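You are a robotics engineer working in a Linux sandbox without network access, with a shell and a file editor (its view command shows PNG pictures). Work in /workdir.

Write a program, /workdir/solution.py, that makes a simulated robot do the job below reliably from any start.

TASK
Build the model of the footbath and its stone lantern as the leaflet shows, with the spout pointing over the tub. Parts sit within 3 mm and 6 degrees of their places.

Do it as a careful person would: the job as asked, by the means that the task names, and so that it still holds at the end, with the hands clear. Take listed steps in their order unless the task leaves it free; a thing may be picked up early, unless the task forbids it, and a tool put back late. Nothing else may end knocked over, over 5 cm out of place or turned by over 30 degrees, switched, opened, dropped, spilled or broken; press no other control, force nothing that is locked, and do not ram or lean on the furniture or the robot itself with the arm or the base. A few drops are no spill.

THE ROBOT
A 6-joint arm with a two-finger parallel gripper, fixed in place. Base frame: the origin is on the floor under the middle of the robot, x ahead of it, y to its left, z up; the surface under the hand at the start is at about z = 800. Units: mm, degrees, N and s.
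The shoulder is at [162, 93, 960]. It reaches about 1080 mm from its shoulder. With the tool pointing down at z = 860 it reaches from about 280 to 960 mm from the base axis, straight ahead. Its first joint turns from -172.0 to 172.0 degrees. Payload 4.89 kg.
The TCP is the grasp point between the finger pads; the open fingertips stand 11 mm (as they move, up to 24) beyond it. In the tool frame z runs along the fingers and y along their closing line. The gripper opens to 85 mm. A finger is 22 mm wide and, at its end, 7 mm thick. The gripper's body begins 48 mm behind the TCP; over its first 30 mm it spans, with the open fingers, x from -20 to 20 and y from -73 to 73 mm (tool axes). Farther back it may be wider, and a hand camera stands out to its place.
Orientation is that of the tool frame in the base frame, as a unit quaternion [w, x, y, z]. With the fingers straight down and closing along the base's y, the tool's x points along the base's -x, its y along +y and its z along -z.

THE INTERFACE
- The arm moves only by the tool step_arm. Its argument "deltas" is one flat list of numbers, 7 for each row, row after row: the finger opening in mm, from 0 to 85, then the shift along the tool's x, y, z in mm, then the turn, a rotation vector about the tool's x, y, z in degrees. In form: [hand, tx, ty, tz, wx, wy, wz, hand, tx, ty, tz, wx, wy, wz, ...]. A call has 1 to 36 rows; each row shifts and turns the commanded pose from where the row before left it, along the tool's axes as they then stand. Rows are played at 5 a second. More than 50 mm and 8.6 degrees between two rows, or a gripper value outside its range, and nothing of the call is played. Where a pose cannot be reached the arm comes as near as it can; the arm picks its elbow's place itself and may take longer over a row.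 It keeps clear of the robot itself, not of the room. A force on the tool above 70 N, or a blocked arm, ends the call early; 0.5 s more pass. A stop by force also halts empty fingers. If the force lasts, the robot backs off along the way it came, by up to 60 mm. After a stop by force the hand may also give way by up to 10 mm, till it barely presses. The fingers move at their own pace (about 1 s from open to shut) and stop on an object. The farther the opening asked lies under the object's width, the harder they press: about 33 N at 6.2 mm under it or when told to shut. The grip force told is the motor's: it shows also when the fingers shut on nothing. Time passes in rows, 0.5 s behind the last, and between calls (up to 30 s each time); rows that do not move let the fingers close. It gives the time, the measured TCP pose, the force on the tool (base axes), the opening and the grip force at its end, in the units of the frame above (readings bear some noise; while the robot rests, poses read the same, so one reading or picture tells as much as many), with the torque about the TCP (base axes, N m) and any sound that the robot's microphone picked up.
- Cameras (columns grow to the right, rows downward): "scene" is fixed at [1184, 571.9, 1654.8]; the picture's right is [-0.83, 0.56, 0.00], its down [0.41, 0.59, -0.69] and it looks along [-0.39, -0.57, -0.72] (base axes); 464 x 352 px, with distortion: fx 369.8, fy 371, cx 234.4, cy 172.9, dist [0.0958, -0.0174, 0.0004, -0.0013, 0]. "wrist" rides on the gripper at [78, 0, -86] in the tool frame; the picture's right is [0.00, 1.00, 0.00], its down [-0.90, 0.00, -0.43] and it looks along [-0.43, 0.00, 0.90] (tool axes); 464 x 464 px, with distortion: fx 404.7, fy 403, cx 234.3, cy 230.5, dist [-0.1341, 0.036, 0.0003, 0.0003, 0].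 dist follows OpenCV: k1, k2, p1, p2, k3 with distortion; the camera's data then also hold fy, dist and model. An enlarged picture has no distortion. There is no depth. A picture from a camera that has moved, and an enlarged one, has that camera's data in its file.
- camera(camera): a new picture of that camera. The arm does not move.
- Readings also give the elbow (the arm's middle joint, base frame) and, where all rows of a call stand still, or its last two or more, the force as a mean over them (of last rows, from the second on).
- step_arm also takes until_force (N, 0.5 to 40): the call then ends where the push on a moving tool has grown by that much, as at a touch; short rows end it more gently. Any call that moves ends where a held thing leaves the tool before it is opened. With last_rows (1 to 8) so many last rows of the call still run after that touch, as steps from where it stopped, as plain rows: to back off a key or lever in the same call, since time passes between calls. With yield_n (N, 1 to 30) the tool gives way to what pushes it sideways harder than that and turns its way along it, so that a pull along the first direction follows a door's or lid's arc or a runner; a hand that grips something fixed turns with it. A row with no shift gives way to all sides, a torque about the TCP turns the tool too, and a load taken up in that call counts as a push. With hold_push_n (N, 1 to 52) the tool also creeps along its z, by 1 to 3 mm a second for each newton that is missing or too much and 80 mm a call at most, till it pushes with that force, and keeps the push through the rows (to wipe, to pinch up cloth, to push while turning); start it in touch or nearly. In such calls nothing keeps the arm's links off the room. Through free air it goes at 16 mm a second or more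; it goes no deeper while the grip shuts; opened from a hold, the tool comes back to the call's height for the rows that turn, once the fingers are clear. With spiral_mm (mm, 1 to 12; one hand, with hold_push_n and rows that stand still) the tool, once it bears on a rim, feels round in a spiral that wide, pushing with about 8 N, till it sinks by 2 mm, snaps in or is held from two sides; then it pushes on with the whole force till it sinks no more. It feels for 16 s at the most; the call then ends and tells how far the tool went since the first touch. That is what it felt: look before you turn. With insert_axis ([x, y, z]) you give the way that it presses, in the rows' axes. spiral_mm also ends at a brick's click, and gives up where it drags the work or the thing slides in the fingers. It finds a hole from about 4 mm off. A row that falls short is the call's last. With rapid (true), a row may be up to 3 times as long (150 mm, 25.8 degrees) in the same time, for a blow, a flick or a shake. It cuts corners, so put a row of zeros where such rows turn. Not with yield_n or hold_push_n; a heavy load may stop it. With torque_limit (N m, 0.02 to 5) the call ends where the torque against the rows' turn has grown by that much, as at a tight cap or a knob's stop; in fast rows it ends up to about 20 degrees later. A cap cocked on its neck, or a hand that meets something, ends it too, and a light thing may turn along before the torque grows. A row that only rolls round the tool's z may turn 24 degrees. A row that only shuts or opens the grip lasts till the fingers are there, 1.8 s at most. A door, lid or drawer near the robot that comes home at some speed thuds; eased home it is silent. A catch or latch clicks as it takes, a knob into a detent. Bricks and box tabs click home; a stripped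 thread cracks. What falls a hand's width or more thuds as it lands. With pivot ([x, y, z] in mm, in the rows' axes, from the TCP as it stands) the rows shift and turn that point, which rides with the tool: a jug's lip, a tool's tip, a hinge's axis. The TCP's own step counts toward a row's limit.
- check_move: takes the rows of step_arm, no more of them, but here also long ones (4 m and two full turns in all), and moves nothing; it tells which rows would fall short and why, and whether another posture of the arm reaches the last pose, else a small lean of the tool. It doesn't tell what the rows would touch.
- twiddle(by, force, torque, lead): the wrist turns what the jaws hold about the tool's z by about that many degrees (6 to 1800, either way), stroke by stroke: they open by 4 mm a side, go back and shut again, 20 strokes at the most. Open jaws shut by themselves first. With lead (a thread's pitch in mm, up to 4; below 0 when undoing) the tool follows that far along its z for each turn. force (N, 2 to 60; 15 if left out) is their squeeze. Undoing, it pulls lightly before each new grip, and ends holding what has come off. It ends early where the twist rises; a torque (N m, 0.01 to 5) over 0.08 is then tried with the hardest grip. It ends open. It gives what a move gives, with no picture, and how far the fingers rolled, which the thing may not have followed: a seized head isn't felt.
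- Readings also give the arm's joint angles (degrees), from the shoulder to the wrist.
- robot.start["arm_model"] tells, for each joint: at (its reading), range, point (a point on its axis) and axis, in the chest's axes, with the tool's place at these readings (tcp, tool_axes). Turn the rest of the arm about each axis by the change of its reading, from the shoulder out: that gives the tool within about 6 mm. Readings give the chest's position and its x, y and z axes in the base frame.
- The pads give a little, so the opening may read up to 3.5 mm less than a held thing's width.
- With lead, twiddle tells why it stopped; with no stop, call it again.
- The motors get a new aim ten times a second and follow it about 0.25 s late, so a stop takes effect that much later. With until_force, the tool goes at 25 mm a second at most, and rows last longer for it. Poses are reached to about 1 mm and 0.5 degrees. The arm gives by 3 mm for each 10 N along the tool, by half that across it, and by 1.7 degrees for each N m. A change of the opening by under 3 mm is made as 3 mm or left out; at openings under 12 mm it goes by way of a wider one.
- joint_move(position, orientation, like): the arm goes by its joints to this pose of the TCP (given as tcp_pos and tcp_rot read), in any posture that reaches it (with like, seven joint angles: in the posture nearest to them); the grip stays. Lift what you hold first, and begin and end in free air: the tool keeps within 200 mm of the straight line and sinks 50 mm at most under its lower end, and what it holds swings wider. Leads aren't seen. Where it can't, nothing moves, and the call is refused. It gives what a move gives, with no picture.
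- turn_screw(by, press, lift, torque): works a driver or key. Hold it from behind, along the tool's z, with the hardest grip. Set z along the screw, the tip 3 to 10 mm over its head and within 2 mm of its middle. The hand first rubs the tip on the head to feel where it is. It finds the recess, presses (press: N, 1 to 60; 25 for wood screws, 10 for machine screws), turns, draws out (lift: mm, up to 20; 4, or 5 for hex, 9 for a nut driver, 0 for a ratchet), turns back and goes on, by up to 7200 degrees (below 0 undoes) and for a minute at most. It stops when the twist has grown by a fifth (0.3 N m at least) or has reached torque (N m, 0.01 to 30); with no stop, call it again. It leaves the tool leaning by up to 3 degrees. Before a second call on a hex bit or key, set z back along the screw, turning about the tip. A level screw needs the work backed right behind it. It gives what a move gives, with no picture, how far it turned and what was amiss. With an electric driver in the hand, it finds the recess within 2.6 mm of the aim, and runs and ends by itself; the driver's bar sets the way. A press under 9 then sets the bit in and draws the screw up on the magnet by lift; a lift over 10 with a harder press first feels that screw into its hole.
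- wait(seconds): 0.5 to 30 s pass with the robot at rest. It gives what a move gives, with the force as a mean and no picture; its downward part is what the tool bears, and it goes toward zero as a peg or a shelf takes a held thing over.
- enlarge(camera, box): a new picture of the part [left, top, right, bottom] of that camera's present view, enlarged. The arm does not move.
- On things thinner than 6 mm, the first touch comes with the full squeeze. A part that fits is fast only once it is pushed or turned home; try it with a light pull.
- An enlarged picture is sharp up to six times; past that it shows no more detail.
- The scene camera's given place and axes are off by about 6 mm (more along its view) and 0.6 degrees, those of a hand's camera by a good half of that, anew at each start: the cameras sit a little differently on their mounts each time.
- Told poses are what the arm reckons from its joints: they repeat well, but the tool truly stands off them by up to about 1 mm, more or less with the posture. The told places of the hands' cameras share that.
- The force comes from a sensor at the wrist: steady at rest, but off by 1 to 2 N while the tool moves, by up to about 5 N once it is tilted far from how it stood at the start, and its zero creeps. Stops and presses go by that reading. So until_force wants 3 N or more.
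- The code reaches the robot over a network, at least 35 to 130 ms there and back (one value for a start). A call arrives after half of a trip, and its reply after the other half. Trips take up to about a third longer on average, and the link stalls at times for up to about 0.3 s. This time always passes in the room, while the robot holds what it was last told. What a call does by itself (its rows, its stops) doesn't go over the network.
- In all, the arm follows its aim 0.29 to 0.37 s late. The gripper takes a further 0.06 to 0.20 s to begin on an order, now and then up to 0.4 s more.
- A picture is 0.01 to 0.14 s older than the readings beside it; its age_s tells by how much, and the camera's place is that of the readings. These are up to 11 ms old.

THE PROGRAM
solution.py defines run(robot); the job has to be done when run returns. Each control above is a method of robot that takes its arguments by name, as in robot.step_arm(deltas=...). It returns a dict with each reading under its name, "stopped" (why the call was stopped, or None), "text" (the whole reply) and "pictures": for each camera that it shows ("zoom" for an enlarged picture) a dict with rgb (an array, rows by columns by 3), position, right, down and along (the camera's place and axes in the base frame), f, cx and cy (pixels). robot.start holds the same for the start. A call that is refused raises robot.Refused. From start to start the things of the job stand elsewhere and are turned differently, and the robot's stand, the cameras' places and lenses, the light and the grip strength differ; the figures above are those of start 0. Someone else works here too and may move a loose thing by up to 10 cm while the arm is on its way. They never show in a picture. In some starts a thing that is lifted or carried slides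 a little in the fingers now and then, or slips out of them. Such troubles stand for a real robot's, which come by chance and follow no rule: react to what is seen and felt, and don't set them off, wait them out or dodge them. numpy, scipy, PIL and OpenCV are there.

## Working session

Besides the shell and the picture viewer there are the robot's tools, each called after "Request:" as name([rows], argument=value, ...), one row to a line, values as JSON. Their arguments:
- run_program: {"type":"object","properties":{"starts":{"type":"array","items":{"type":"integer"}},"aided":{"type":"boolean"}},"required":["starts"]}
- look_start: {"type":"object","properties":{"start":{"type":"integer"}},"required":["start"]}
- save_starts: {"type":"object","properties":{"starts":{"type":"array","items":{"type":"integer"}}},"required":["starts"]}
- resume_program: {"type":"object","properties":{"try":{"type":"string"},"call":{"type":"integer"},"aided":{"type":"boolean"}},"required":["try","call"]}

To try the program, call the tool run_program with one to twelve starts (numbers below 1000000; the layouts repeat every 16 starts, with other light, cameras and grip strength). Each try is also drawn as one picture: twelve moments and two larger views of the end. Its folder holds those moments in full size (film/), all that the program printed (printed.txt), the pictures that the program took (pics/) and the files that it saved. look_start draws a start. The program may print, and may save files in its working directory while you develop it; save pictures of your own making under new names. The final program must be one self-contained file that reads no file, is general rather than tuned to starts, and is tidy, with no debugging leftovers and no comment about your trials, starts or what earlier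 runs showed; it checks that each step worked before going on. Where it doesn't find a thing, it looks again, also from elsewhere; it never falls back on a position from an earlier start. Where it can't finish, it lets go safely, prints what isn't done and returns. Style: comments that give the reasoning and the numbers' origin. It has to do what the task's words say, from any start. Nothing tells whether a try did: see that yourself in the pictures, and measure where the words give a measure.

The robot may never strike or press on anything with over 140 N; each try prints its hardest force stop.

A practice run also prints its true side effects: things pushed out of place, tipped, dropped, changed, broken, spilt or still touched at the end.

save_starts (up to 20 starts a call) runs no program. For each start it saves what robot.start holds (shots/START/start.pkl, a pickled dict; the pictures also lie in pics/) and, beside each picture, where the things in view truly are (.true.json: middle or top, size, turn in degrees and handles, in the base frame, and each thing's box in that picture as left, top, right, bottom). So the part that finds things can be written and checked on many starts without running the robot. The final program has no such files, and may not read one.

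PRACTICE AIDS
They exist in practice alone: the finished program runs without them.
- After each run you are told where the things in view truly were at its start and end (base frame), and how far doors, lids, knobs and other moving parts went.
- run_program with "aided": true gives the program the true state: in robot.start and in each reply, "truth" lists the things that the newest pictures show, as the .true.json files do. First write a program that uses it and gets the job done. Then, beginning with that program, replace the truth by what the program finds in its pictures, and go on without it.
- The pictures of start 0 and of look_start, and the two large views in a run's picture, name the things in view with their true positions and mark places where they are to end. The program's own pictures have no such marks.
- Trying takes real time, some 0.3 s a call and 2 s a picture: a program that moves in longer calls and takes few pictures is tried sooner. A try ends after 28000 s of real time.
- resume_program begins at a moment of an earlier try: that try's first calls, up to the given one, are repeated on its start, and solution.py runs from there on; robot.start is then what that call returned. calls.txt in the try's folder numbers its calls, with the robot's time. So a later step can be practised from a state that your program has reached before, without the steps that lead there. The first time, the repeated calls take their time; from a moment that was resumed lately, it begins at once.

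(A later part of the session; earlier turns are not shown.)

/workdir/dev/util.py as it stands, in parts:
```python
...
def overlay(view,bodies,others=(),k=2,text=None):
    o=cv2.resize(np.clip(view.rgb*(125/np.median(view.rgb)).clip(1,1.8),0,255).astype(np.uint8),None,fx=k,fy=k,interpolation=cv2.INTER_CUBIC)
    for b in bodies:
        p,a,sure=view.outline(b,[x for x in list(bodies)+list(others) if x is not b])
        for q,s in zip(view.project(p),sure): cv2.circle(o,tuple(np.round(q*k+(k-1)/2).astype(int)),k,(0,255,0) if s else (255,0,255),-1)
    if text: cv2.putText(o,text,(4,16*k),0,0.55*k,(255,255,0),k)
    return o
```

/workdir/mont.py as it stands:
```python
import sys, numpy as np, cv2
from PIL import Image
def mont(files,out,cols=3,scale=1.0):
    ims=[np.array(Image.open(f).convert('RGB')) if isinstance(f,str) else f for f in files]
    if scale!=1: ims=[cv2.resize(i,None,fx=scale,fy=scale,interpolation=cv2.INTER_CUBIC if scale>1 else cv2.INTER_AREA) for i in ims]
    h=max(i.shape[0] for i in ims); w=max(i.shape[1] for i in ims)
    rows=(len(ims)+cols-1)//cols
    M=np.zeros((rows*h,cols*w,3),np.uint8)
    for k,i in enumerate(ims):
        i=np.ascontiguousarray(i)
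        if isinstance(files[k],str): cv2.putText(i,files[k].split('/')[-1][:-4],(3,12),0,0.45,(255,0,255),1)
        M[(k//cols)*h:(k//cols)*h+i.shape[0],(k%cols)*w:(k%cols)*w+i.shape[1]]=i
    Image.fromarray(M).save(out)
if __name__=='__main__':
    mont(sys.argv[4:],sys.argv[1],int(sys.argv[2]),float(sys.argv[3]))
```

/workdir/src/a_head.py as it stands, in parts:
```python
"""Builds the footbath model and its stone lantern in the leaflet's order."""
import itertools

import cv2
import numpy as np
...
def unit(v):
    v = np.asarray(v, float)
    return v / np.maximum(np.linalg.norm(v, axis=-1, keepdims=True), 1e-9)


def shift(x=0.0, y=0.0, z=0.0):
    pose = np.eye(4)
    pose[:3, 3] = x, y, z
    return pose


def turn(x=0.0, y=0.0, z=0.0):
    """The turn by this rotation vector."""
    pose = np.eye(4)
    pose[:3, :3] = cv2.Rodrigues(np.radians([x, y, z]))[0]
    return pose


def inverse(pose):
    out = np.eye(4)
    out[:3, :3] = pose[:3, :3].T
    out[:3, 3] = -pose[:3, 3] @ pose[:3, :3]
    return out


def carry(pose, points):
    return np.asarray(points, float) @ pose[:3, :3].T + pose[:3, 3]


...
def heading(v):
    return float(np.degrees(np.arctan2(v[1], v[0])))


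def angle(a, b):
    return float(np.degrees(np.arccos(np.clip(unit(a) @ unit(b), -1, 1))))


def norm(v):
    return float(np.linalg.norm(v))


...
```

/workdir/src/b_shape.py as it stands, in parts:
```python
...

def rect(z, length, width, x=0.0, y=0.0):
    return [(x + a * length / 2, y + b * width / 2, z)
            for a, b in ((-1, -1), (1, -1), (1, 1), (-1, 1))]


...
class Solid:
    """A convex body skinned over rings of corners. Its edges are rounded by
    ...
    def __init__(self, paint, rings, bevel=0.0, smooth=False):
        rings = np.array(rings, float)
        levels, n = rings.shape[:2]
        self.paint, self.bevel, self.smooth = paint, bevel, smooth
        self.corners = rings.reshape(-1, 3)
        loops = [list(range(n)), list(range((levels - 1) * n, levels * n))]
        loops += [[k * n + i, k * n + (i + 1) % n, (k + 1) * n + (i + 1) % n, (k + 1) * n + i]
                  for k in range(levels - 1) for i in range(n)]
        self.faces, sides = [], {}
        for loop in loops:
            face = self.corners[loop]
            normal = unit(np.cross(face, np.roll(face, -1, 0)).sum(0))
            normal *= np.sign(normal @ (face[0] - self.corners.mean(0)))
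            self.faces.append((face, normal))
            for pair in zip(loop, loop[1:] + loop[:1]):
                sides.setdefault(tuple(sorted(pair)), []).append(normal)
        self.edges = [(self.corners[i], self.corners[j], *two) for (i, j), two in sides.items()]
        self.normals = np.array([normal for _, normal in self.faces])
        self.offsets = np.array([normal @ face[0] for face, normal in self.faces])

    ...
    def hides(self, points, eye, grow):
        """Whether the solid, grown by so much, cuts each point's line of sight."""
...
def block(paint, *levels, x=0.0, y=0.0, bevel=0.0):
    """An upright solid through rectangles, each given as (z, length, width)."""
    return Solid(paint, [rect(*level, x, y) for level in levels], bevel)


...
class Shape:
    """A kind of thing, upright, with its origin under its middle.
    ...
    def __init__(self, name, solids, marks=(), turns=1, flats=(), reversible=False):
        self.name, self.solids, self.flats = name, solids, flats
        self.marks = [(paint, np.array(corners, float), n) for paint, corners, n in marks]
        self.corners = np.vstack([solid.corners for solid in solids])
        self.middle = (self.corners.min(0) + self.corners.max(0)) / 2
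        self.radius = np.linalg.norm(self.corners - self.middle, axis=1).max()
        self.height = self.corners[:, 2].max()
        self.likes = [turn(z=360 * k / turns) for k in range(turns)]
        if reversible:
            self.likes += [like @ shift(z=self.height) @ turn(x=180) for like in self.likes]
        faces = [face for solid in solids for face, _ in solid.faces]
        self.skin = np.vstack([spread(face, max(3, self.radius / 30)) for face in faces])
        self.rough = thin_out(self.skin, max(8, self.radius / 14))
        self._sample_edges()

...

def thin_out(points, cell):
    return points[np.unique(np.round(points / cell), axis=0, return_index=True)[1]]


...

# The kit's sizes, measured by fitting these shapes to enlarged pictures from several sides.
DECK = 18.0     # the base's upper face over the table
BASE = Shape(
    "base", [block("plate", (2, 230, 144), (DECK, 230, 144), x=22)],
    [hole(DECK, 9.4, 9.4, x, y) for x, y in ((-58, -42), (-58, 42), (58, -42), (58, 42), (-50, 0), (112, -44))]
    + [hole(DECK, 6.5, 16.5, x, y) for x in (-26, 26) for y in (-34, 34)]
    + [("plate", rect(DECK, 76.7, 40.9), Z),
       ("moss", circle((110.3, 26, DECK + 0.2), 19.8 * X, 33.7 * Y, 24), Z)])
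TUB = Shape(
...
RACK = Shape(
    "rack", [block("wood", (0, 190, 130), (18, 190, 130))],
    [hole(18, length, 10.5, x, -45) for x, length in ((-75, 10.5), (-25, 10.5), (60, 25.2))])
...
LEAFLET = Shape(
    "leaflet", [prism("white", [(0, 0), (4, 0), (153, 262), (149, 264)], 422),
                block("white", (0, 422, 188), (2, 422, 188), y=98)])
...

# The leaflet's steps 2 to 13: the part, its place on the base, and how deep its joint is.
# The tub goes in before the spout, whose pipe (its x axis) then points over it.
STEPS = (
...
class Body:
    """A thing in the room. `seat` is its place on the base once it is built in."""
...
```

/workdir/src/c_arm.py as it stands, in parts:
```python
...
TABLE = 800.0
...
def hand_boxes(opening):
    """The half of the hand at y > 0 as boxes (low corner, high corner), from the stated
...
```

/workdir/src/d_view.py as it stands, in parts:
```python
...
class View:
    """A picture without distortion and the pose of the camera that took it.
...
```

View /workdir/view/a.png

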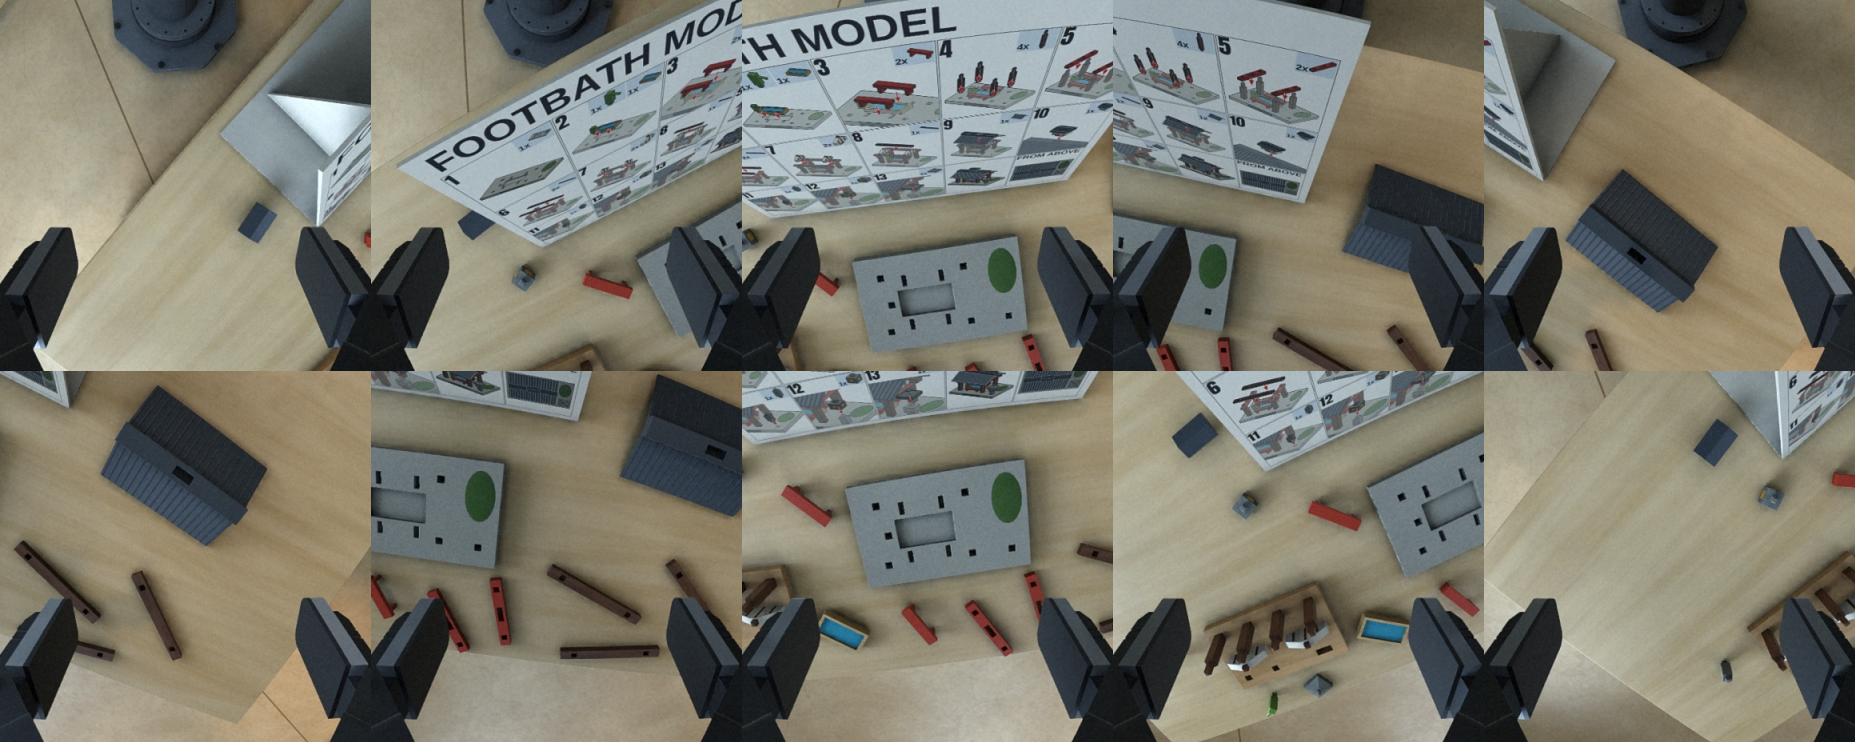

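```bash
cd /workdir && export OMP_NUM_THREADS=1 OPENBLAS_NUM_THREADS=1 && cat > t3.py <<'E'
exec(open('dev/util.py').read())
np.set_printoptions(precision=3,suppress=True,linewidth=200)
for s in (0,3,5,14):
  out,st,mount=pickle.load(open(f'runs/007_start{s}/survey.pkl','rb'))
  for i0 in (2,9):
    v=View(out[i0][0],np.eye(4),mount,85)
    for i in (i0+1,i0+2):
        p=out[i][0]; z=View(p,np.eye(4),mount,85)
        # warp the zoom into the wide view and compare
        H=np.array([[v.f,0,v.centre[0]],[0,v.f,v.centre[1]],[0,0,1]])@v.pose[:3,:3].T@z.pose[:3,:3]@np.linalg.inv(np.array([[z.f,0,z.centre[0]],[0,z.f,z.centre[1]],[0,0,1]]))
        a=cv2.warpPerspective(v.smooth.mean(2),np.linalg.inv(H),(464,464),flags=cv2.INTER_CUBIC); k=z.f/v.f
        b=cv2.GaussianBlur(z.smooth.mean(2),(0,0),k*1.1)
        try: cc,W=cv2.findTransformECC(a[20:-20,20:-20].copy(),b[20:-20,20:-20].copy(),np.eye(2,3,dtype=np.float32),cv2.MOTION_TRANSLATION)
        except Exception as e: continue
        print(s,i,'k',round(k,2),z.centre,'rot',angle(v.pose[:3,2],z.pose[:3,2]),'shift in 1x px',W[:,2]/k,round(cc,3),p.keys() if s==0 and i==3 else '')
E
python3 t3.py
```

```text
0 3 k 1.93 [236.2 342.3] rot 0.005953884168606122 shift in 1x px [0.026 0.015] 0.995 dict_keys(['position', 'right', 'down', 'along', 'f', 'cx', 'cy', 'age_s', 'rgb'])
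0 4 k 5.88 [263.1 478.1] rot 0.005937496377997942 shift in 1x px [-0.071 -0.046] 0.986 
0 10 k 1.93 [236.2 342.3] rot 0.001650617616721167 shift in 1x px [ 0.028 -0.053] 0.992 
0 11 k 5.88 [263.1 478.1] rot 0.001650617616721167 shift in 1x px [-0.013 -0.091] 0.986 
3 3 k 1.93 [236.2 342.3] rot 0.0028490186077717084 shift in 1x px [ 0.017 -0.016] 0.995 
3 4 k 5.88 [263.1 478.1] rot 0.003944692310508069 shift in 1x px [ 0.063 -0.08 ] 0.965 
3 10 k 1.93 [236.2 342.3] rot 0.005458479203644177 shift in 1x px [-0.026 -0.021] 0.993 
3 11 k 5.88 [263.1 478.1] rot 0.002960719840399918 shift in 1x px [-0.001 -0.038] 0.983 
5 3 k 1.93 [236.2 342.3] rot 0.006968953318776848 shift in 1x px [0.036 0.157] 0.989 
5 4 k 5.88 [263.1 478.1] rot 0.007740930858074819 shift in 1x px [0.104 0.324] 0.993 
5 10 k 1.93 [236.2 342.3] rot 0.002726969866577097 shift in 1x px [ 0.001 -0.097] 0.989 
5 11 k 5.88 [263.1 478.1] rot 0.002726969866577097 shift in 1x px [-0.186 -0.188] 0.994 
14 3 k 1.93 [236.2 342.3] rot 0.00038864241523750185 shift in 1x px [-0.011 -0.054] 0.996 
14 4 k 5.88 [263.1 478.1] rot 0.0007772857682682623 shift in 1x px [-0.114 -0.116] 0.99 
14 10 k 1.93 [236.2 342.3] rot 0.0016223200054098215 shift in 1x px [-0.103 -0.132] 0.991 
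14 11 k 5.88 [263.1 478.1] rot 0.001622490286093505 shift in 1x px [ 2.21  -0.115] 0.989 
```

```bash
cd /workdir && export OMP_NUM_THREADS=1 OPENBLAS_NUM_THREADS=1 && git init -q 2>/dev/null; printf 'runs\nshots\nview\npics\nstart0\n*.pkl\n__pycache__\n' > .gitignore; git add -A >/dev/null 2>&1; git commit -qm "before detection" 2>&1 | tail -1; cp -r src /tmp/src_old
cat > src/d_view.py <<'E'


# --------------------------------------------------------------- pictures

# The paints as ranges of log(red / green), log(blue / green) and log(brightness), each less
# the table's in the same picture, which cancels the camera's colour cast and exposure.
PAINTS = {
    "red": ((0.45, -0.2, -1.5), (1.3, 0.3, 0.1)),
    "brown": ((0.10, -0.15, -1.8), (0.36, 0.2, -0.55)),
    "slate": ((-0.34, 0.22, -1.5), (-0.12, 0.48, -0.42)),
    "stone": ((-0.26, 0.17, -0.9), (-0.11, 0.34, 0.1)),
    "white": ((-0.24, 0.13, -0.7), (-0.06, 0.34, 0.9)),
    "water": ((-1.8, 0.2, -1.0), (-0.5, 0.7, 0.2)),
    "green": ((-0.8, -0.9, -1.3), (-0.16, -0.05, 0.1)),
    "yellow": ((-0.05, -1.0, -1.0), (0.25, -0.3, 0.4)),
}


def camera_pose(picture):
    pose = shift(*picture["position"])
    left, _, right = np.linalg.svd(np.stack([picture[k] for k in ("right", "down", "along")], 1))
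    pose[:3, :3] = left @ right
    return pose


def finger_solids(opening):
    return [block("hand", (low[2], *(high - low)[:2]), (high[2], *(high - low)[:2]), y=side * (low[1] + high[1]) / 2)
            for low, high in hand_boxes(opening)[:4] for side in (-1, 1)]


class Sight:
    """What the wrist camera sees, or would see, with the tool at some pose."""

    def __init__(self, tool, pose, f, centre, size, fingers):
        self.tool, self.pose, self.f, self.fingers = tool, pose, f, fingers
        self.centre, self.size = np.array(centre), np.array(size)

    @property
    def eye(self):
        return self.pose[:3, 3]

    def project(self, points):
        local = (points - self.eye) @ self.pose[:3, :3]
        return local[..., :2] / np.maximum(local[..., 2:], 5.0) * self.f + self.centre

    def ground(self, pixels, z):
        """Where the pixels' lines of sight meet the level z."""
        flat = (np.asarray(pixels, float) - self.centre) / self.f
        rays = flat @ self.pose[:3, :2].T + self.pose[:3, 2]
        return self.eye + rays * ((z - self.eye[2]) / np.minimum(rays[..., 2:], -0.05))

    def scale(self, point):
        """Pixels to the mm at that point."""
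        return self.f / np.maximum((point - self.eye) @ self.pose[:3, 2], 5.0)

    def within(self, pixels, border=3):
        return ((pixels >= border) & (pixels < self.size - 1 - border)).all(-1)

    def hidden(self, points, others):
        """Which points lie behind the fingers or other bodies."""
        hidden = np.zeros(len(points), bool)
        if not len(points):
            return hidden
        middle = points.mean(0)
        width, sight = np.linalg.norm(points - middle, axis=1).max(), unit(self.eye - middle)
        groups = [(body.shape.solids, body.pose, -0.5) for body in others
                  if norm(np.cross(body.middle - middle, sight)) < width + body.shape.radius]
        for solids, pose, grow in groups + [(self.fingers, self.tool, 0.4)]:
            local, eye = carry(inverse(pose), points), carry(inverse(pose), self.eye)
            for solid in solids:
                hidden |= solid.hides(local, eye, grow)
        return hidden

    def shows(self, points, others, border=3):
        return self.within(self.project(points), border) & ~self.hidden(points, others)

    def outline(self, body, others=()):
        """Points on the body's visible edges, the edges' directions, and which of them
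        are sure to show (outlines and marks, unlike creases within one colour)."""
        points, along, n1, n2, bevel, smooth = body.shape.edge_points
        eye = carry(inverse(body.pose), self.eye)
        sight = unit(eye - points)
        front, back = np.sort([(sight * n).sum(1) for n in (n1, n2)], 0)[::-1]
        rim = back < 0
        # A rounded edge shows where the line of sight grazes it.
        graze = unit(np.cross(along, sight))
        graze *= np.sign((graze * (n1 + n2)).sum(1, keepdims=True))
        fold = (n1 * n2).sum(1, keepdims=True)
        seen = points + bevel[:, None] * (np.where(rim[:, None], graze, unit(n1 + n2)) - (n1 + n2) / (1 + fold))
        seen = carry(body.pose, seen)
        keep = np.flatnonzero((front > 0.05) & (rim | ~smooth & (back > 0.1)) & self.within(self.project(seen)))
        for solid in body.shape.solids:
            keep = keep[~solid.hides(points[keep], eye, -0.05)]
        keep = keep[~self.hidden(seen[keep], others)]
        return seen[keep], along[keep] @ body.pose[:3, :3].T, (rim | (fold[:, 0] > 0.999))[keep]

    def cover(self, bodies, fingers=False):
        """The mask of the pixels that these bodies take up."""
        mask = np.zeros(self.size[::-1], np.uint8)
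        groups = [(body.shape.solids, body.pose) for body in bodies]
        for solids, pose in groups + [(self.fingers, self.tool)] * fingers:
            for solid in solids:
                pixels = self.project(carry(pose, solid.corners)).round().astype(np.int32)
                cv2.fillConvexPoly(mask, cv2.convexHull(pixels), 1)
        return mask > 0

    def painted(self, body):
        """The mask of the pixels where the body shows one of the PAINTS."""
        mask = np.zeros(self.size[::-1], np.uint8)
        eye = carry(inverse(body.pose), self.eye)
        for solid in sorted(body.shape.solids, key=lambda solid: -norm(solid.corners.mean(0) - eye)):
            for paint, corners, normal in [(solid.paint, *face) for face in solid.faces] + solid.marks:
                if normal @ (eye - corners[0]) > 0:
                    pixels = self.project(carry(body.pose, corners)).round().astype(np.int32)
                    cv2.fillConvexPoly(mask, pixels, int(paint in PAINTS))
        return mask > 0

    def sample(self, image, points):
        u, v = np.moveaxis(np.clip(self.project(points).round().astype(int), 0, self.size - 1), -1, 0)
        return image[v, u]


class View(Sight):
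    """A picture of the wrist camera, without distortion. `mount` is the camera's told
    pose on the tool, `correction` how it truly sits there."""

    def __init__(self, picture, mount, correction, opening, tint):
        self.told, self.rgb, self.tint = camera_pose(picture), picture["rgb"], tint
        centre = np.array([picture["cx"], picture["cy"]]) - 0.5     # told from the pixels' corners
        super().__init__(self.told @ inverse(mount), self.told @ correction, float(picture["f"]),
                         centre, self.rgb.shape[1::-1], finger_solids(opening))
        if "dist" in picture:
            lens, ideal = (np.array([[self.f, 0, centre[0]], [0, fy, centre[1]], [0, 0, 1]])
                           for fy in (picture["fy"], self.f))
            maps = cv2.initUndistortRectifyMap(lens, np.array(picture["dist"], float), None, ideal,
                                               self.rgb.shape[1::-1], cv2.CV_32FC1)
            self.rgb = cv2.remap(self.rgb, *maps, cv2.INTER_CUBIC, borderMode=cv2.BORDER_REPLICATE)
        self.smooth = cv2.GaussianBlur(self.rgb.astype(np.float32), (0, 0), 0.9)
        self._paints = {}

    @cached_property
    def tones(self):
        logs = np.log(self.smooth + 6)      # 6 grey levels keep the grain out of dark places
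        return np.dstack([logs[..., 0] - logs[..., 1], logs[..., 2] - logs[..., 1], logs.mean(2)])

    @cached_property
    def table_tone(self):
        """The middle of the tones that lie near the table's known tint."""
        tones, tone = self.tones[::4, ::4].reshape(-1, 3), np.array([*self.tint, 4.9])
        for reach in (0.12, 0.08):
            near = (np.linalg.norm(tones[:, :2] - tone[:2], axis=1) < reach) & (tones[:, 2] > 4.0)
            if near.mean() > 0.02:
                tone = np.median(tones[near], 0)
        return tone.astype(np.float32)

    def paint(self, names):
        """How well each pixel fits one of these paints, from 0 to 1."""
        names = frozenset(names).intersection(PAINTS)
        if names not in self._paints:
            tones, best = self.tones - self.table_tone, 0
            for low, high in np.float32([PAINTS[name] for name in names]):
                beyond = np.maximum(np.maximum(low - tones, tones - high), 0) / np.float32([0.05, 0.06, 0.18])
                best = np.maximum(best, np.exp(-np.einsum("ijk,ijk->ij", beyond, beyond)))
            self._paints[names] = best
        return self._paints[names]

    def edges_across(self, points, along, reach):
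        """Looks for edges up to `reach` mm to either side of each point. Returns the
        directions looked in, and the offsets (mm) and strengths (0 to 1) of the three best."""
        pixels = self.project(points)
        tangent = unit(self.project(points + 0.1 * along) - pixels)
        normal = tangent[:, ::-1] * (1, -1)
        across = unit(np.cross(along, self.eye - points))
        gain = ((self.project(points + 0.1 * across) - pixels) * normal).sum(1) / 0.1
        half = int(max(2.0, reach * np.median(np.abs(gain)))) + 2
        steps = np.arange(-half, half + 0.1, 0.5)
        grid = pixels[:, None] + steps[:, None] * normal[:, None]
        profile = np.mean([cv2.remap(self.smooth, (grid + k * tangent[:, None]).astype(np.float32), None,
                                     cv2.INTER_CUBIC, borderMode=cv2.BORDER_REPLICATE) for k in (-2, 0, 2)], 0)
        slope = np.linalg.norm(profile[:, 2:] - profile[:, :-2], axis=2)
        before, here, after = slope[:, :-2], slope[:, 1:-1], slope[:, 2:]
        # Grain gives slopes of about 1 grey level a pixel, soft shadows 2 % of the brightness.
        faint = 1.5 + 0.03 * profile[:, 2:-2].mean(2)
        strength = ((here >= before) & (here > after)) * here ** 2 / (here ** 2 + faint ** 2)
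        offsets = steps[2:-2] + 0.25 * (before - after) / np.minimum(before - 2 * here + after, -1e-6)
        best = np.argsort(-strength, 1)[:, :3]
        return (across, np.take_along_axis(offsets, best, 1) / gain[:, None],
                np.take_along_axis(strength, best, 1))

    @cached_property
    def edge_distances(self):
        """For each of 8 edge directions, how many pixels away the nearest such edge is."""
        level = 1.5 + 0.03 * self.smooth.mean(2, keepdims=True)
        dx, dy = (cv2.Sobel(self.smooth, cv2.CV_32F, k, 1 - k) * (12.5 / level) for k in (1, 0))
        edges = cv2.Canny(dx.astype(np.int16), dy.astype(np.int16), 45, 90, L2gradient=True) > 0
        twice = np.arctan2(-2 * (dx * dy).sum(2), (dy * dy - dx * dx).sum(2))
        return np.array([
            cv2.distanceTransform((~(edges & (np.cos(twice - k * np.pi / 4) > 0.72))).astype(np.uint8),
                                  cv2.DIST_L2, 3) for k in range(8)]).clip(0, 99)


class Eyes:
    """Takes the wrist camera's pictures."""

    def __init__(self, robot, arm):
        self.robot, self.arm = robot, arm
        self.lens = robot.start["pictures"]["wrist"]
        self.mount = inverse(arm.tool) @ camera_pose(self.lens)
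        self.correction = np.eye(4)
        self.tint = np.zeros(2)     # the table's log(red / green) and log(blue / green)

    def _view(self, picture):
        return View(picture, self.mount, self.correction, self.arm.opening, self.tint)

    def sight(self, tool, opening):
        return Sight(tool, tool @ self.mount @ self.correction, self.lens["f"], (self.lens["cx"], self.lens["cy"]),
                     self.lens["rgb"].shape[1::-1], finger_solids(opening))

    def wide(self):
        return self._view(self.robot.camera(camera="wrist")["pictures"]["wrist"])

    def close(self, points, margin):
        """A picture enlarged round these points, with about so many mm to spare."""
        sight = self.sight(self.arm.tool, self.arm.opening)
        flat = np.clip((sight.project(points) - sight.centre) / sight.f, -0.7, 0.7)
        pixels = flat * (1 + self.lens["dist"][0] * (flat ** 2).sum(1, keepdims=True)) * sight.f + sight.centre
        low, high = np.clip([pixels.min(0), pixels.max(0)], 0, sight.size)
        side = max((high - low).max() + 2 * margin * np.median(sight.scale(points)), sight.size[0] / 6)
        if side > 0.85 * sight.size[0]:
            return self.wide()
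        corner = np.clip((low + high - side) / 2, 0, sight.size - side)
        box = [int(n) for n in (*corner, *(corner.astype(int) + side))]
        return self._view(self.robot.enlarge(camera="wrist", box=box)["pictures"]["zoom"])
E
python3 - <<'E'
old=open('/tmp/src_old/d_view.py').read()
rest=old[old.index('def frame_at'):].replace('view.edge_distances()[','view.edge_distances[')
open('/workdir/src/e_fit.py','w').write('\n\n# ------------------------------------------------- fitting shapes to pictures\n\n'+rest)
s=open('/workdir/src/b_shape.py').read()
s=s.replace('''        self.paint, self.bevel, self.smooth = paint, bevel, smooth
''','''        self.paint, self.rings, self.bevel, self.smooth, self.marks = paint, rings, bevel, smooth, []
''')
s=s.replace('''        self.corners = np.vstack([solid.corners for solid in solids])
''','''        for solid in solids:
            solid.marks = [mark for mark in self.marks if solid.outside(mark[1]).max() < 0.5]
        self.paints = {solid.paint for solid in solids} | {mark[0] for mark in marks}
        self.corners = np.vstack([solid.corners for solid in solids])
''')
s=s.replace('("moss", circle','("green", circle')
open('/workdir/src/b_shape.py','w').write(s)
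s=open('/workdir/src/a_head.py').read()
s=s.replace('import itertools\n','import itertools\nfrom functools import cached_property\n')
open('/workdir/src/a_head.py','w').write(s)
E
cat >> src/e_fit.py <<'E'


def contrast(body, moves, view, others, paint, slack):
    """For each small move of the body, how much more of the paint lies slack mm
    inside the border of its painted faces than as far outside."""
    points, along, _ = view.outline(body, others)
    across = unit(np.cross(along, view.eye - points))
    mask, step = view.painted(body).astype(int), across * 2 / view.scale(body.middle)
    side = view.sample(mask, points + step) - view.sample(mask, points - step)
    keep = np.flatnonzero(side)
    keep = keep[::len(keep) // 70 + 1]
    if len(keep) < 8:
        return np.zeros(len(moves))
    inward = across[keep] * side[keep, None] * slack
    inside, outside = (
        view.sample(paint, (points[keep] + way) @ moves[:, :3, :3].transpose(0, 2, 1) + moves[:, None, :3, 3])
        for way in (inward, -inward))
    return (inside - outside).mean(1)


def likeness(body, view, others):
    """How well the picture shows the body, from 0 to 1: by its edges, by its paint
    where it should be, and by the lack of that paint around it."""
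    free = ~view.cover(others, fingers=True)
    inside = ndimage.binary_erosion(view.painted(body), iterations=2) & free
    around = cv2.distanceTransform((~view.cover([body])).astype(np.uint8), cv2.DIST_L2, 3) / view.scale(body.middle)
    around = (around > 1.5) & (around < 5) & free
    edges = support(body, view, others)
    if inside.sum() < 30 or around.sum() < 30:
        return edges * 0.8
    paint = view.paint(body.shape.paints)
    return edges * float(np.clip(0.15 + paint[inside].mean() - 1.5 * paint[around].mean(), 0, 1))


def search(shape, rests, spot, reach, view, others, yaws=None):
    """The best fit of the shape, lying in one of these ways within `reach` of the point
    `spot` as the camera sees it. Returns (likeness, body)."""
    step = max(1.5, reach / 8, shape.radius / 25)
    paint = np.where(view.cover(others, fingers=True), np.float32(0.3), view.paint(shape.paints))
    paint = cv2.GaussianBlur(paint, (0, 0), 0.5 * step * view.scale(spot))
    yaw_step = min(15.0, np.degrees(2.5 * step / shape.radius))
    found = []
    for rest in rests:
        middle = carry(rest, shape.middle)
        centre = view.ground(view.project(spot), middle[2])
        moves = grid_of_moves(frame_at(centre), span(reach, step), span(reach, step), 0, 0, 0, span(yaw_step / 2, yaw_step / 2))
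        full = 360 / shape.turns if abs(rest[2, 2]) > 0.99 else 360
        for yaw in np.arange(0, full, 1.5 * yaw_step) if yaws is None else yaws:
            body = Body(shape, shift(*centre) @ turn(z=yaw) @ shift(*-middle) @ rest)
            scores = contrast(body, moves, view, [], paint, step)
            found.append((scores.max(), moves[scores.argmax()] @ body.pose))
    found.sort(key=lambda entry: -entry[0])
    best = 0.0, None
    for score, pose in found[:4]:
        if score < max(0.15, 0.75 * found[0][0]):
            break
        body = Body(shape, pose)
        moves = grid_of_moves(frame_at(body.middle), span(step, step / 3), span(step, step / 3), 0, 0, 0,
                              span(yaw_step, yaw_step / 5))
        body.pose = moves[match(body, moves, view, others, step / 3).argmax()] @ pose
        body = refine(body, [view], others, (3, 3, 1, 0.1, 0.1, 4), reaches=(1.6, 1.0))
        best = max(best, (likeness(body, view, others), body), key=lambda entry: entry[0])
    return best


def blobs(view, paints, known):
    """The patches of these paints that no known body accounts for, each as the points
    where its pixels' lines of sight are 12 mm over the table, with its area in mm2."""
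    taken = cv2.distanceTransform((~view.cover(known, fingers=True)).astype(np.uint8), cv2.DIST_L2, 3) < 5
    mask = ((view.paint(paints) > 0.5) & ~taken).astype(np.uint8)
    mask = cv2.morphologyEx(cv2.morphologyEx(mask, cv2.MORPH_CLOSE, np.ones((3, 3))), cv2.MORPH_OPEN, np.ones((5, 5)))
    for contour in cv2.findContours(mask, cv2.RETR_EXTERNAL, cv2.CHAIN_APPROX_NONE)[0]:
        points = view.ground(contour[:, 0], TABLE + 12)
        area = cv2.contourArea(points[:, :2].astype(np.float32))
        if area > 100:
            yield points, area
E
cat > t4.py <<'E'
exec(open('dev/util.py').read())
np.set_printoptions(precision=2,suppress=True,linewidth=200)
ims=[]; bases={}
for s in (0,3,5,6,8,13,14,15):
    out,st,mount=pickle.load(open(f'runs/007_start{s}/survey.pkl','rb'))
    V=[View(p,mount,np.eye(4),op,np.zeros(2)) for p,t,op in out if 'dist' in p]
    best=(0,)
    for i,v in enumerate(V):
        T=v.tones[::4,::4].reshape(-1,3); T=T[T[:,2]>4.2]; w=T[:,0]-T[:,1]; lo,hi=np.percentile(w,[70,90]); v.tint=np.median(T[(w>=lo)&(w<=hi),:2],0)
        for pts,area in blobs(v,['green'],[]):
            if 1200<area<3000:
                t0=time.time(); q,b=search(BASE,[shift(z=TABLE)],pts.mean(0),100,v,[])
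                if b: 
                    print(s,i,v.tint,round(area),round(q,2),b.pose[:3,3],round(heading(b.pose[:3,0]),1),round(time.time()-t0,2))
                    if q>best[0]: best=q,b,v
    if best[0]: ims.append(overlay(best[2],[best[1]],k=1)); bases[s]=best[1].pose
pickle.dump(bases,open('bases.pkl','wb'))
mont(ims,'view/a.png',4,1)
E
python3 t4.py
```

```text
bash: line 75: git: command not foundTraceback (most recent call last):
  File "/workdir/t4.py", line 12, in <module>
    t0=time.time(); q,b=search(BASE,[shift(z=TABLE)],pts.mean(0),100,v,[])
                        ~~~~~~^^^^^^^^^^^^^^^^^^^^^^^^^^^^^^^^^^^^^^^^^^^^
  File "/workdir/src/e_fit.py", line 140, in search
    full = 360 / shape.turns if abs(rest[2, 2]) > 0.99 else 360
                 ^^^^^^^^^^^
AttributeError: 'Shape' object has no attribute 'turns'
```

```bash
cd /workdir && export OMP_NUM_THREADS=1 OPENBLAS_NUM_THREADS=1 && rm .gitignore && python3 - <<'E'
v=open('src/d_view.py').read()
i=v.index('# The paints as ranges'); j=v.index('def camera_pose')
paints=v[i:j]; v=v[:i]+v[j:]; open('src/d_view.py','w').write(v)
s=open('src/b_shape.py').read()
s=s.replace('def rect(z,',paints+'def rect(z,',1)
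s=s.replace("self.name, self.solids, self.flats = name, solids, flats","self.name, self.solids, self.turns, self.flats = name, solids, turns, flats")
s=s.replace('''        self.middle = (self.corners.min(0) + self.corners.max(0)) / 2
''','''        self.middle = middle_of(self.corners)
        painted = np.vstack([solid.corners for solid in solids if solid.paint in PAINTS]
                            + [corners for paint, corners, _ in self.marks if paint in PAINTS] or [self.corners])
        self.paint_middle, self.paint_size = middle_of(painted), np.sort(np.ptp(painted, axis=0))
''')
s=s.replace('''def thin_out(''','''def middle_of(points):
    return (points.min(0) + points.max(0)) / 2


def thin_out(''')
open('src/b_shape.py','w').write(s)
f=open('src/e_fit.py').read()
f=f.replace("middle = carry(rest, shape.middle)","middle = carry(rest, shape.paint_middle)")
f=f.replace("step = max(1.5, reach / 8, shape.radius / 25)","step = max(1.5, reach / 8, shape.paint_size[2] / 50)")
f=f.replace("yaw_step = min(15.0, np.degrees(2.5 * step / shape.radius))","yaw_step = min(15.0, np.degrees(5 * step / shape.paint_size[2]))")
f=f.replace("moves = grid_of_moves(frame_at(body.middle), span(step, step / 3), span(step, step / 3), 0, 0, 0,\n                              span(yaw_step, yaw_step / 5))",
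"moves = grid_of_moves(frame_at(carry(pose, shape.paint_middle)), span(step, step / 3), span(step, step / 3),\n                              0, 0, 0, span(yaw_step, min(3, 80 / shape.radius)))")
open('src/e_fit.py','w').write(f)
E
python3 t4.py
```

```text
0 2 [ 0.03 -0.16] 1936 0.97 [ 721.18 -110.95  798.73] 90.2 0.32
0 3 [ 0.1  -0.23] 1896 0.79 [ 721.77 -111.98  799.59] 90.1 0.29
0 6 [ 0.08 -0.22] 1930 0.82 [ 722.11 -112.13  798.33] 90.1 0.28
0 7 [ 0.05 -0.19] 1952 0.95 [ 721.8  -111.53  797.63] 90.1 0.28
3 2 [ 0.06 -0.17] 1923 0.91 [ 625.89 -212.31  801.48] 90.3 0.29
3 3 [ 0.11 -0.23] 1880 0.83 [ 627.04 -212.85  801.03] 90.3 0.28
3 6 [ 0.08 -0.19] 1965 0.89 [ 626.   -213.29  800.86] 90.2 0.27
3 7 [ 0.07 -0.18] 1965 0.99 [ 625.26 -212.81  800.65] 90.3 0.27
5 2 [ 0.09 -0.18] 1860 0.95 [ 520.82 -500.31  797.99] -134.7 0.27
5 6 [ 0.07 -0.18] 1895 0.89 [ 520.77 -502.24  798.12] -134.7 0.26
5 7 [ 0.11 -0.2 ] 1848 0.93 [ 519.97 -501.39  797.89] -134.7 0.3
6 2 [ 0.06 -0.2 ] 1961 0.99 [ 720.23 -111.06  800.74] 89.9 0.28
6 6 [ 0.12 -0.25] 1974 0.96 [ 719.17 -112.79  800.71] 89.9 0.26
6 7 [ 0.09 -0.21] 2007 0.94 [ 719.34 -110.5   800.78] 89.8 0.28
8 1 [ 0.05 -0.19] 1816 0.62 [ 622.6  -114.54  802.51] 89.9 0.27
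8 2 [ 0.07 -0.21] 1996 0.73 [ 623.72 -116.61  801.95] 89.9 0.28
8 3 [ 0.12 -0.25] 1912 0.68 [ 624.21 -119.89  801.55] 89.7 0.27
8 6 [ 0.1  -0.24] 1990 0.79 [ 621.74 -119.6   802.06] 90.0 0.25
8 7 [ 0.07 -0.2 ] 2031 0.96 [ 619.98 -116.82  804.89] 89.8 0.27
13 2 [ 0.08 -0.21] 1907 0.95 [722.76 -60.84 798.47] 90.1 0.26
13 6 [ 0.13 -0.25] 1890 0.94 [723.31 -60.98 798.56] 90.1 0.24
13 7 [ 0.09 -0.22] 1934 0.93 [723.3  -61.   797.52] 90.1 0.27
13 8 [ 0.07 -0.19] 1966 0.95 [723.25 -60.81 797.83] 90.1 0.25
14 1 [-0.13 -0.08] 1231 0.95 [626.64 -61.54 800.52] 89.8 0.27
14 2 [-0.12 -0.1 ] 1946 0.92 [625.67 -60.42 799.4 ] 89.8 0.27
14 3 [-0.06 -0.15] 1871 0.88 [623.92 -59.86 799.  ] 89.9 0.26
14 6 [-0.08 -0.13] 1960 0.95 [624.29 -59.82 799.28] 90.0 0.25
14 7 [-0.11 -0.11] 2002 1.0 [625.65 -60.49 800.16] 89.9 0.27
15 7 [ 0.07 -0.22] 1946 0.98 [ 518.73 -644.24  801.92] -135.1 0.28
```

View /workdir/view/a.png

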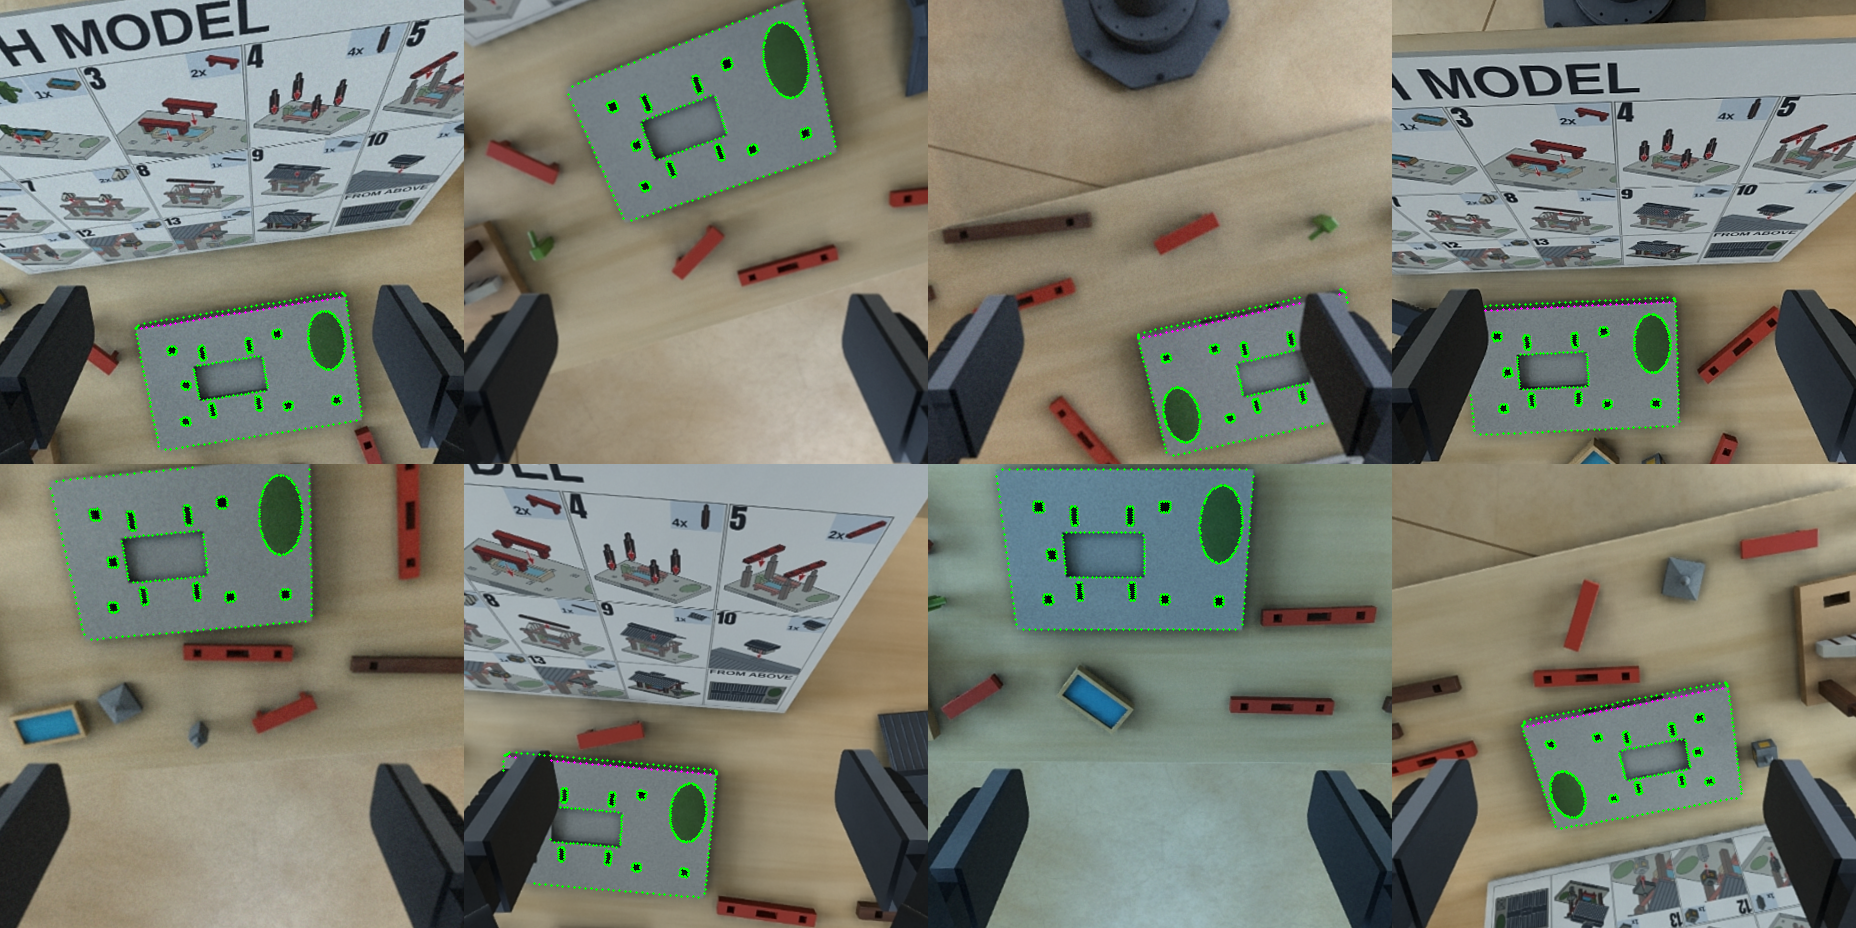

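```bash
cd /workdir && export OMP_NUM_THREADS=1 OPENBLAS_NUM_THREADS=1 && python3 - <<'E'
s=open('src/b_shape.py').read()
s=s.replace('''
# The leaflet's steps 2''','''FULL_RACK = Shape(
    "rack", RACK.solids + [Solid(solid.paint, carry(pose, solid.rings), solid.bevel)
                           for shape, pose in RACKED for solid in shape.solids], RACK.marks)

# The leaflet's steps 2''')
open('src/b_shape.py','w').write(s)
E
cat > t5.py <<'E'
exec(open('dev/util.py').read())
np.set_printoptions(precision=2,suppress=True,linewidth=200)
ims=[]; bases=pickle.load(open('bases.pkl','rb')); fix={}
for s in (0,3,5,6,8,13,14,15):
    out,st,mount=pickle.load(open(f'runs/007_start{s}/survey.pkl','rb'))
    tint=np.array([-.11,-.11] if s==14 else [.07,-.2])
    V=[View(p,mount,np.eye(4),op,tint) for p,t,op in out if 'dist' in p]
    base=Body(BASE,bases[s]); t0=time.time()
    leaf=Body(LEAFLET,base.pose@shift(22,160,0))
    for reach,step,yaw in ((120,8,span(12,3)),(10,2,span(3,.5))):
        mv=grid_of_moves(leaf.pose,span(reach,step),span(reach,step),0,0,0,yaw)
        sc=sum(contrast(leaf,mv,v,[],cv2.GaussianBlur(np.where(v.cover([base],True),0,v.paint(['white'])),(0,0),step*.5),step) for v in V)
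        leaf.pose=mv[sc.argmax()]@leaf.pose
    rel=inverse(base.pose)@leaf.pose
    print(s,'leaflet',rel[:3,3],round(heading(rel[:3,0]),1),sc.max(),time.time()-t0)
    best=(0,)
    for i,v in enumerate(V):
        for pts,area in blobs(v,['brown'],[base,leaf]):
            if 300<area<6000:
                t0=time.time(); q,b=search(FULL_RACK,[shift(z=TABLE)],pts.mean(0),90,v,[base,leaf])
                if b and q>.3:
                    rel=inverse(base.pose)@b.pose;print('  rack',i,round(area),round(q,2),rel[:3,3],round(heading(rel[:3,0]),1),round(time.time()-t0,2))
                    if q>best[0]: best=q,b,v
    ims.append(overlay(V[3 if s not in(5,15) else 6],[leaf],k=1))
    if best[0]: ims.append(overlay(best[2],[best[1]],k=1))
    fix[s]=base.pose,leaf.pose,best[1].pose if best[0] else None
pickle.dump(fix,open('fix.pkl','wb'))
mont(ims,'view/a.png',6,.7)
E
python3 t5.py
```

```text
0 leaflet [  8.21 139.89   0.  ] -2.0 5.580499 0.6401112079620361
  rack 7 2423 0.44 [-306.39  -86.9     1.29] 1.3 0.38
3 leaflet [ 48. 132.   0.] -0.5 5.325599849224091 0.5336170196533203
  rack 9 3130 0.39 [-325.58  -73.25   -0.48] 7.3 0.49
  rack 9 4797 0.74 [-333.07  -86.46   -0.53] -1.6 0.42
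5 leaflet [ 58. 130.   0.] 1.0 3.153864026069641 0.27848005294799805
  rack 4 590 0.79 [-321.16  -88.54    1.11] -0.1 0.38
  rack 4 318 0.79 [-321.21  -88.54    1.11] -0.1 0.26
  rack 6 737 0.7 [-320.55  -88.53    1.07] 0.0 0.41
  rack 6 2534 0.71 [-320.59  -88.57    1.  ] 0.0 0.3
6 leaflet [ 46. 108.   0.] 0.0 4.7477446 0.5862541198730469
8 leaflet [ 30. 146.   0.] -0.5 2.892477512359619 0.3946952819824219
  rack 3 1981 0.33 [ 499.43 -209.87   -4.82] 110.0 0.4
  rack 8 5652 0.55 [-316.47  -74.99   -4.22] -1.0 0.29
13 leaflet [ -6. 140.   0.] 0.5 6.1775147914886475 0.49634766578674316
  rack 7 1195 0.35 [449.66 -76.45   1.45] 173.3 0.25
14 leaflet [ 22. 112.   0.] -1.5 3.6253883838653564 0.40805959701538086
15 leaflet [ 45.79 139.99   0.  ] 2.5 2.3497431874275208 0.26989054679870605
  rack 3 5788 0.87 [-268.38  -95.53   -0.25] 0.6 0.38
  rack 4 1608 0.43 [-297.91  -24.12   -1.97] 89.6 0.34
  rack 6 460 0.84 [-268.34  -96.76   -0.59] 0.6 0.3
  rack 7 2487 0.74 [-269.62  -96.68   -1.3 ] 0.4 0.35
```

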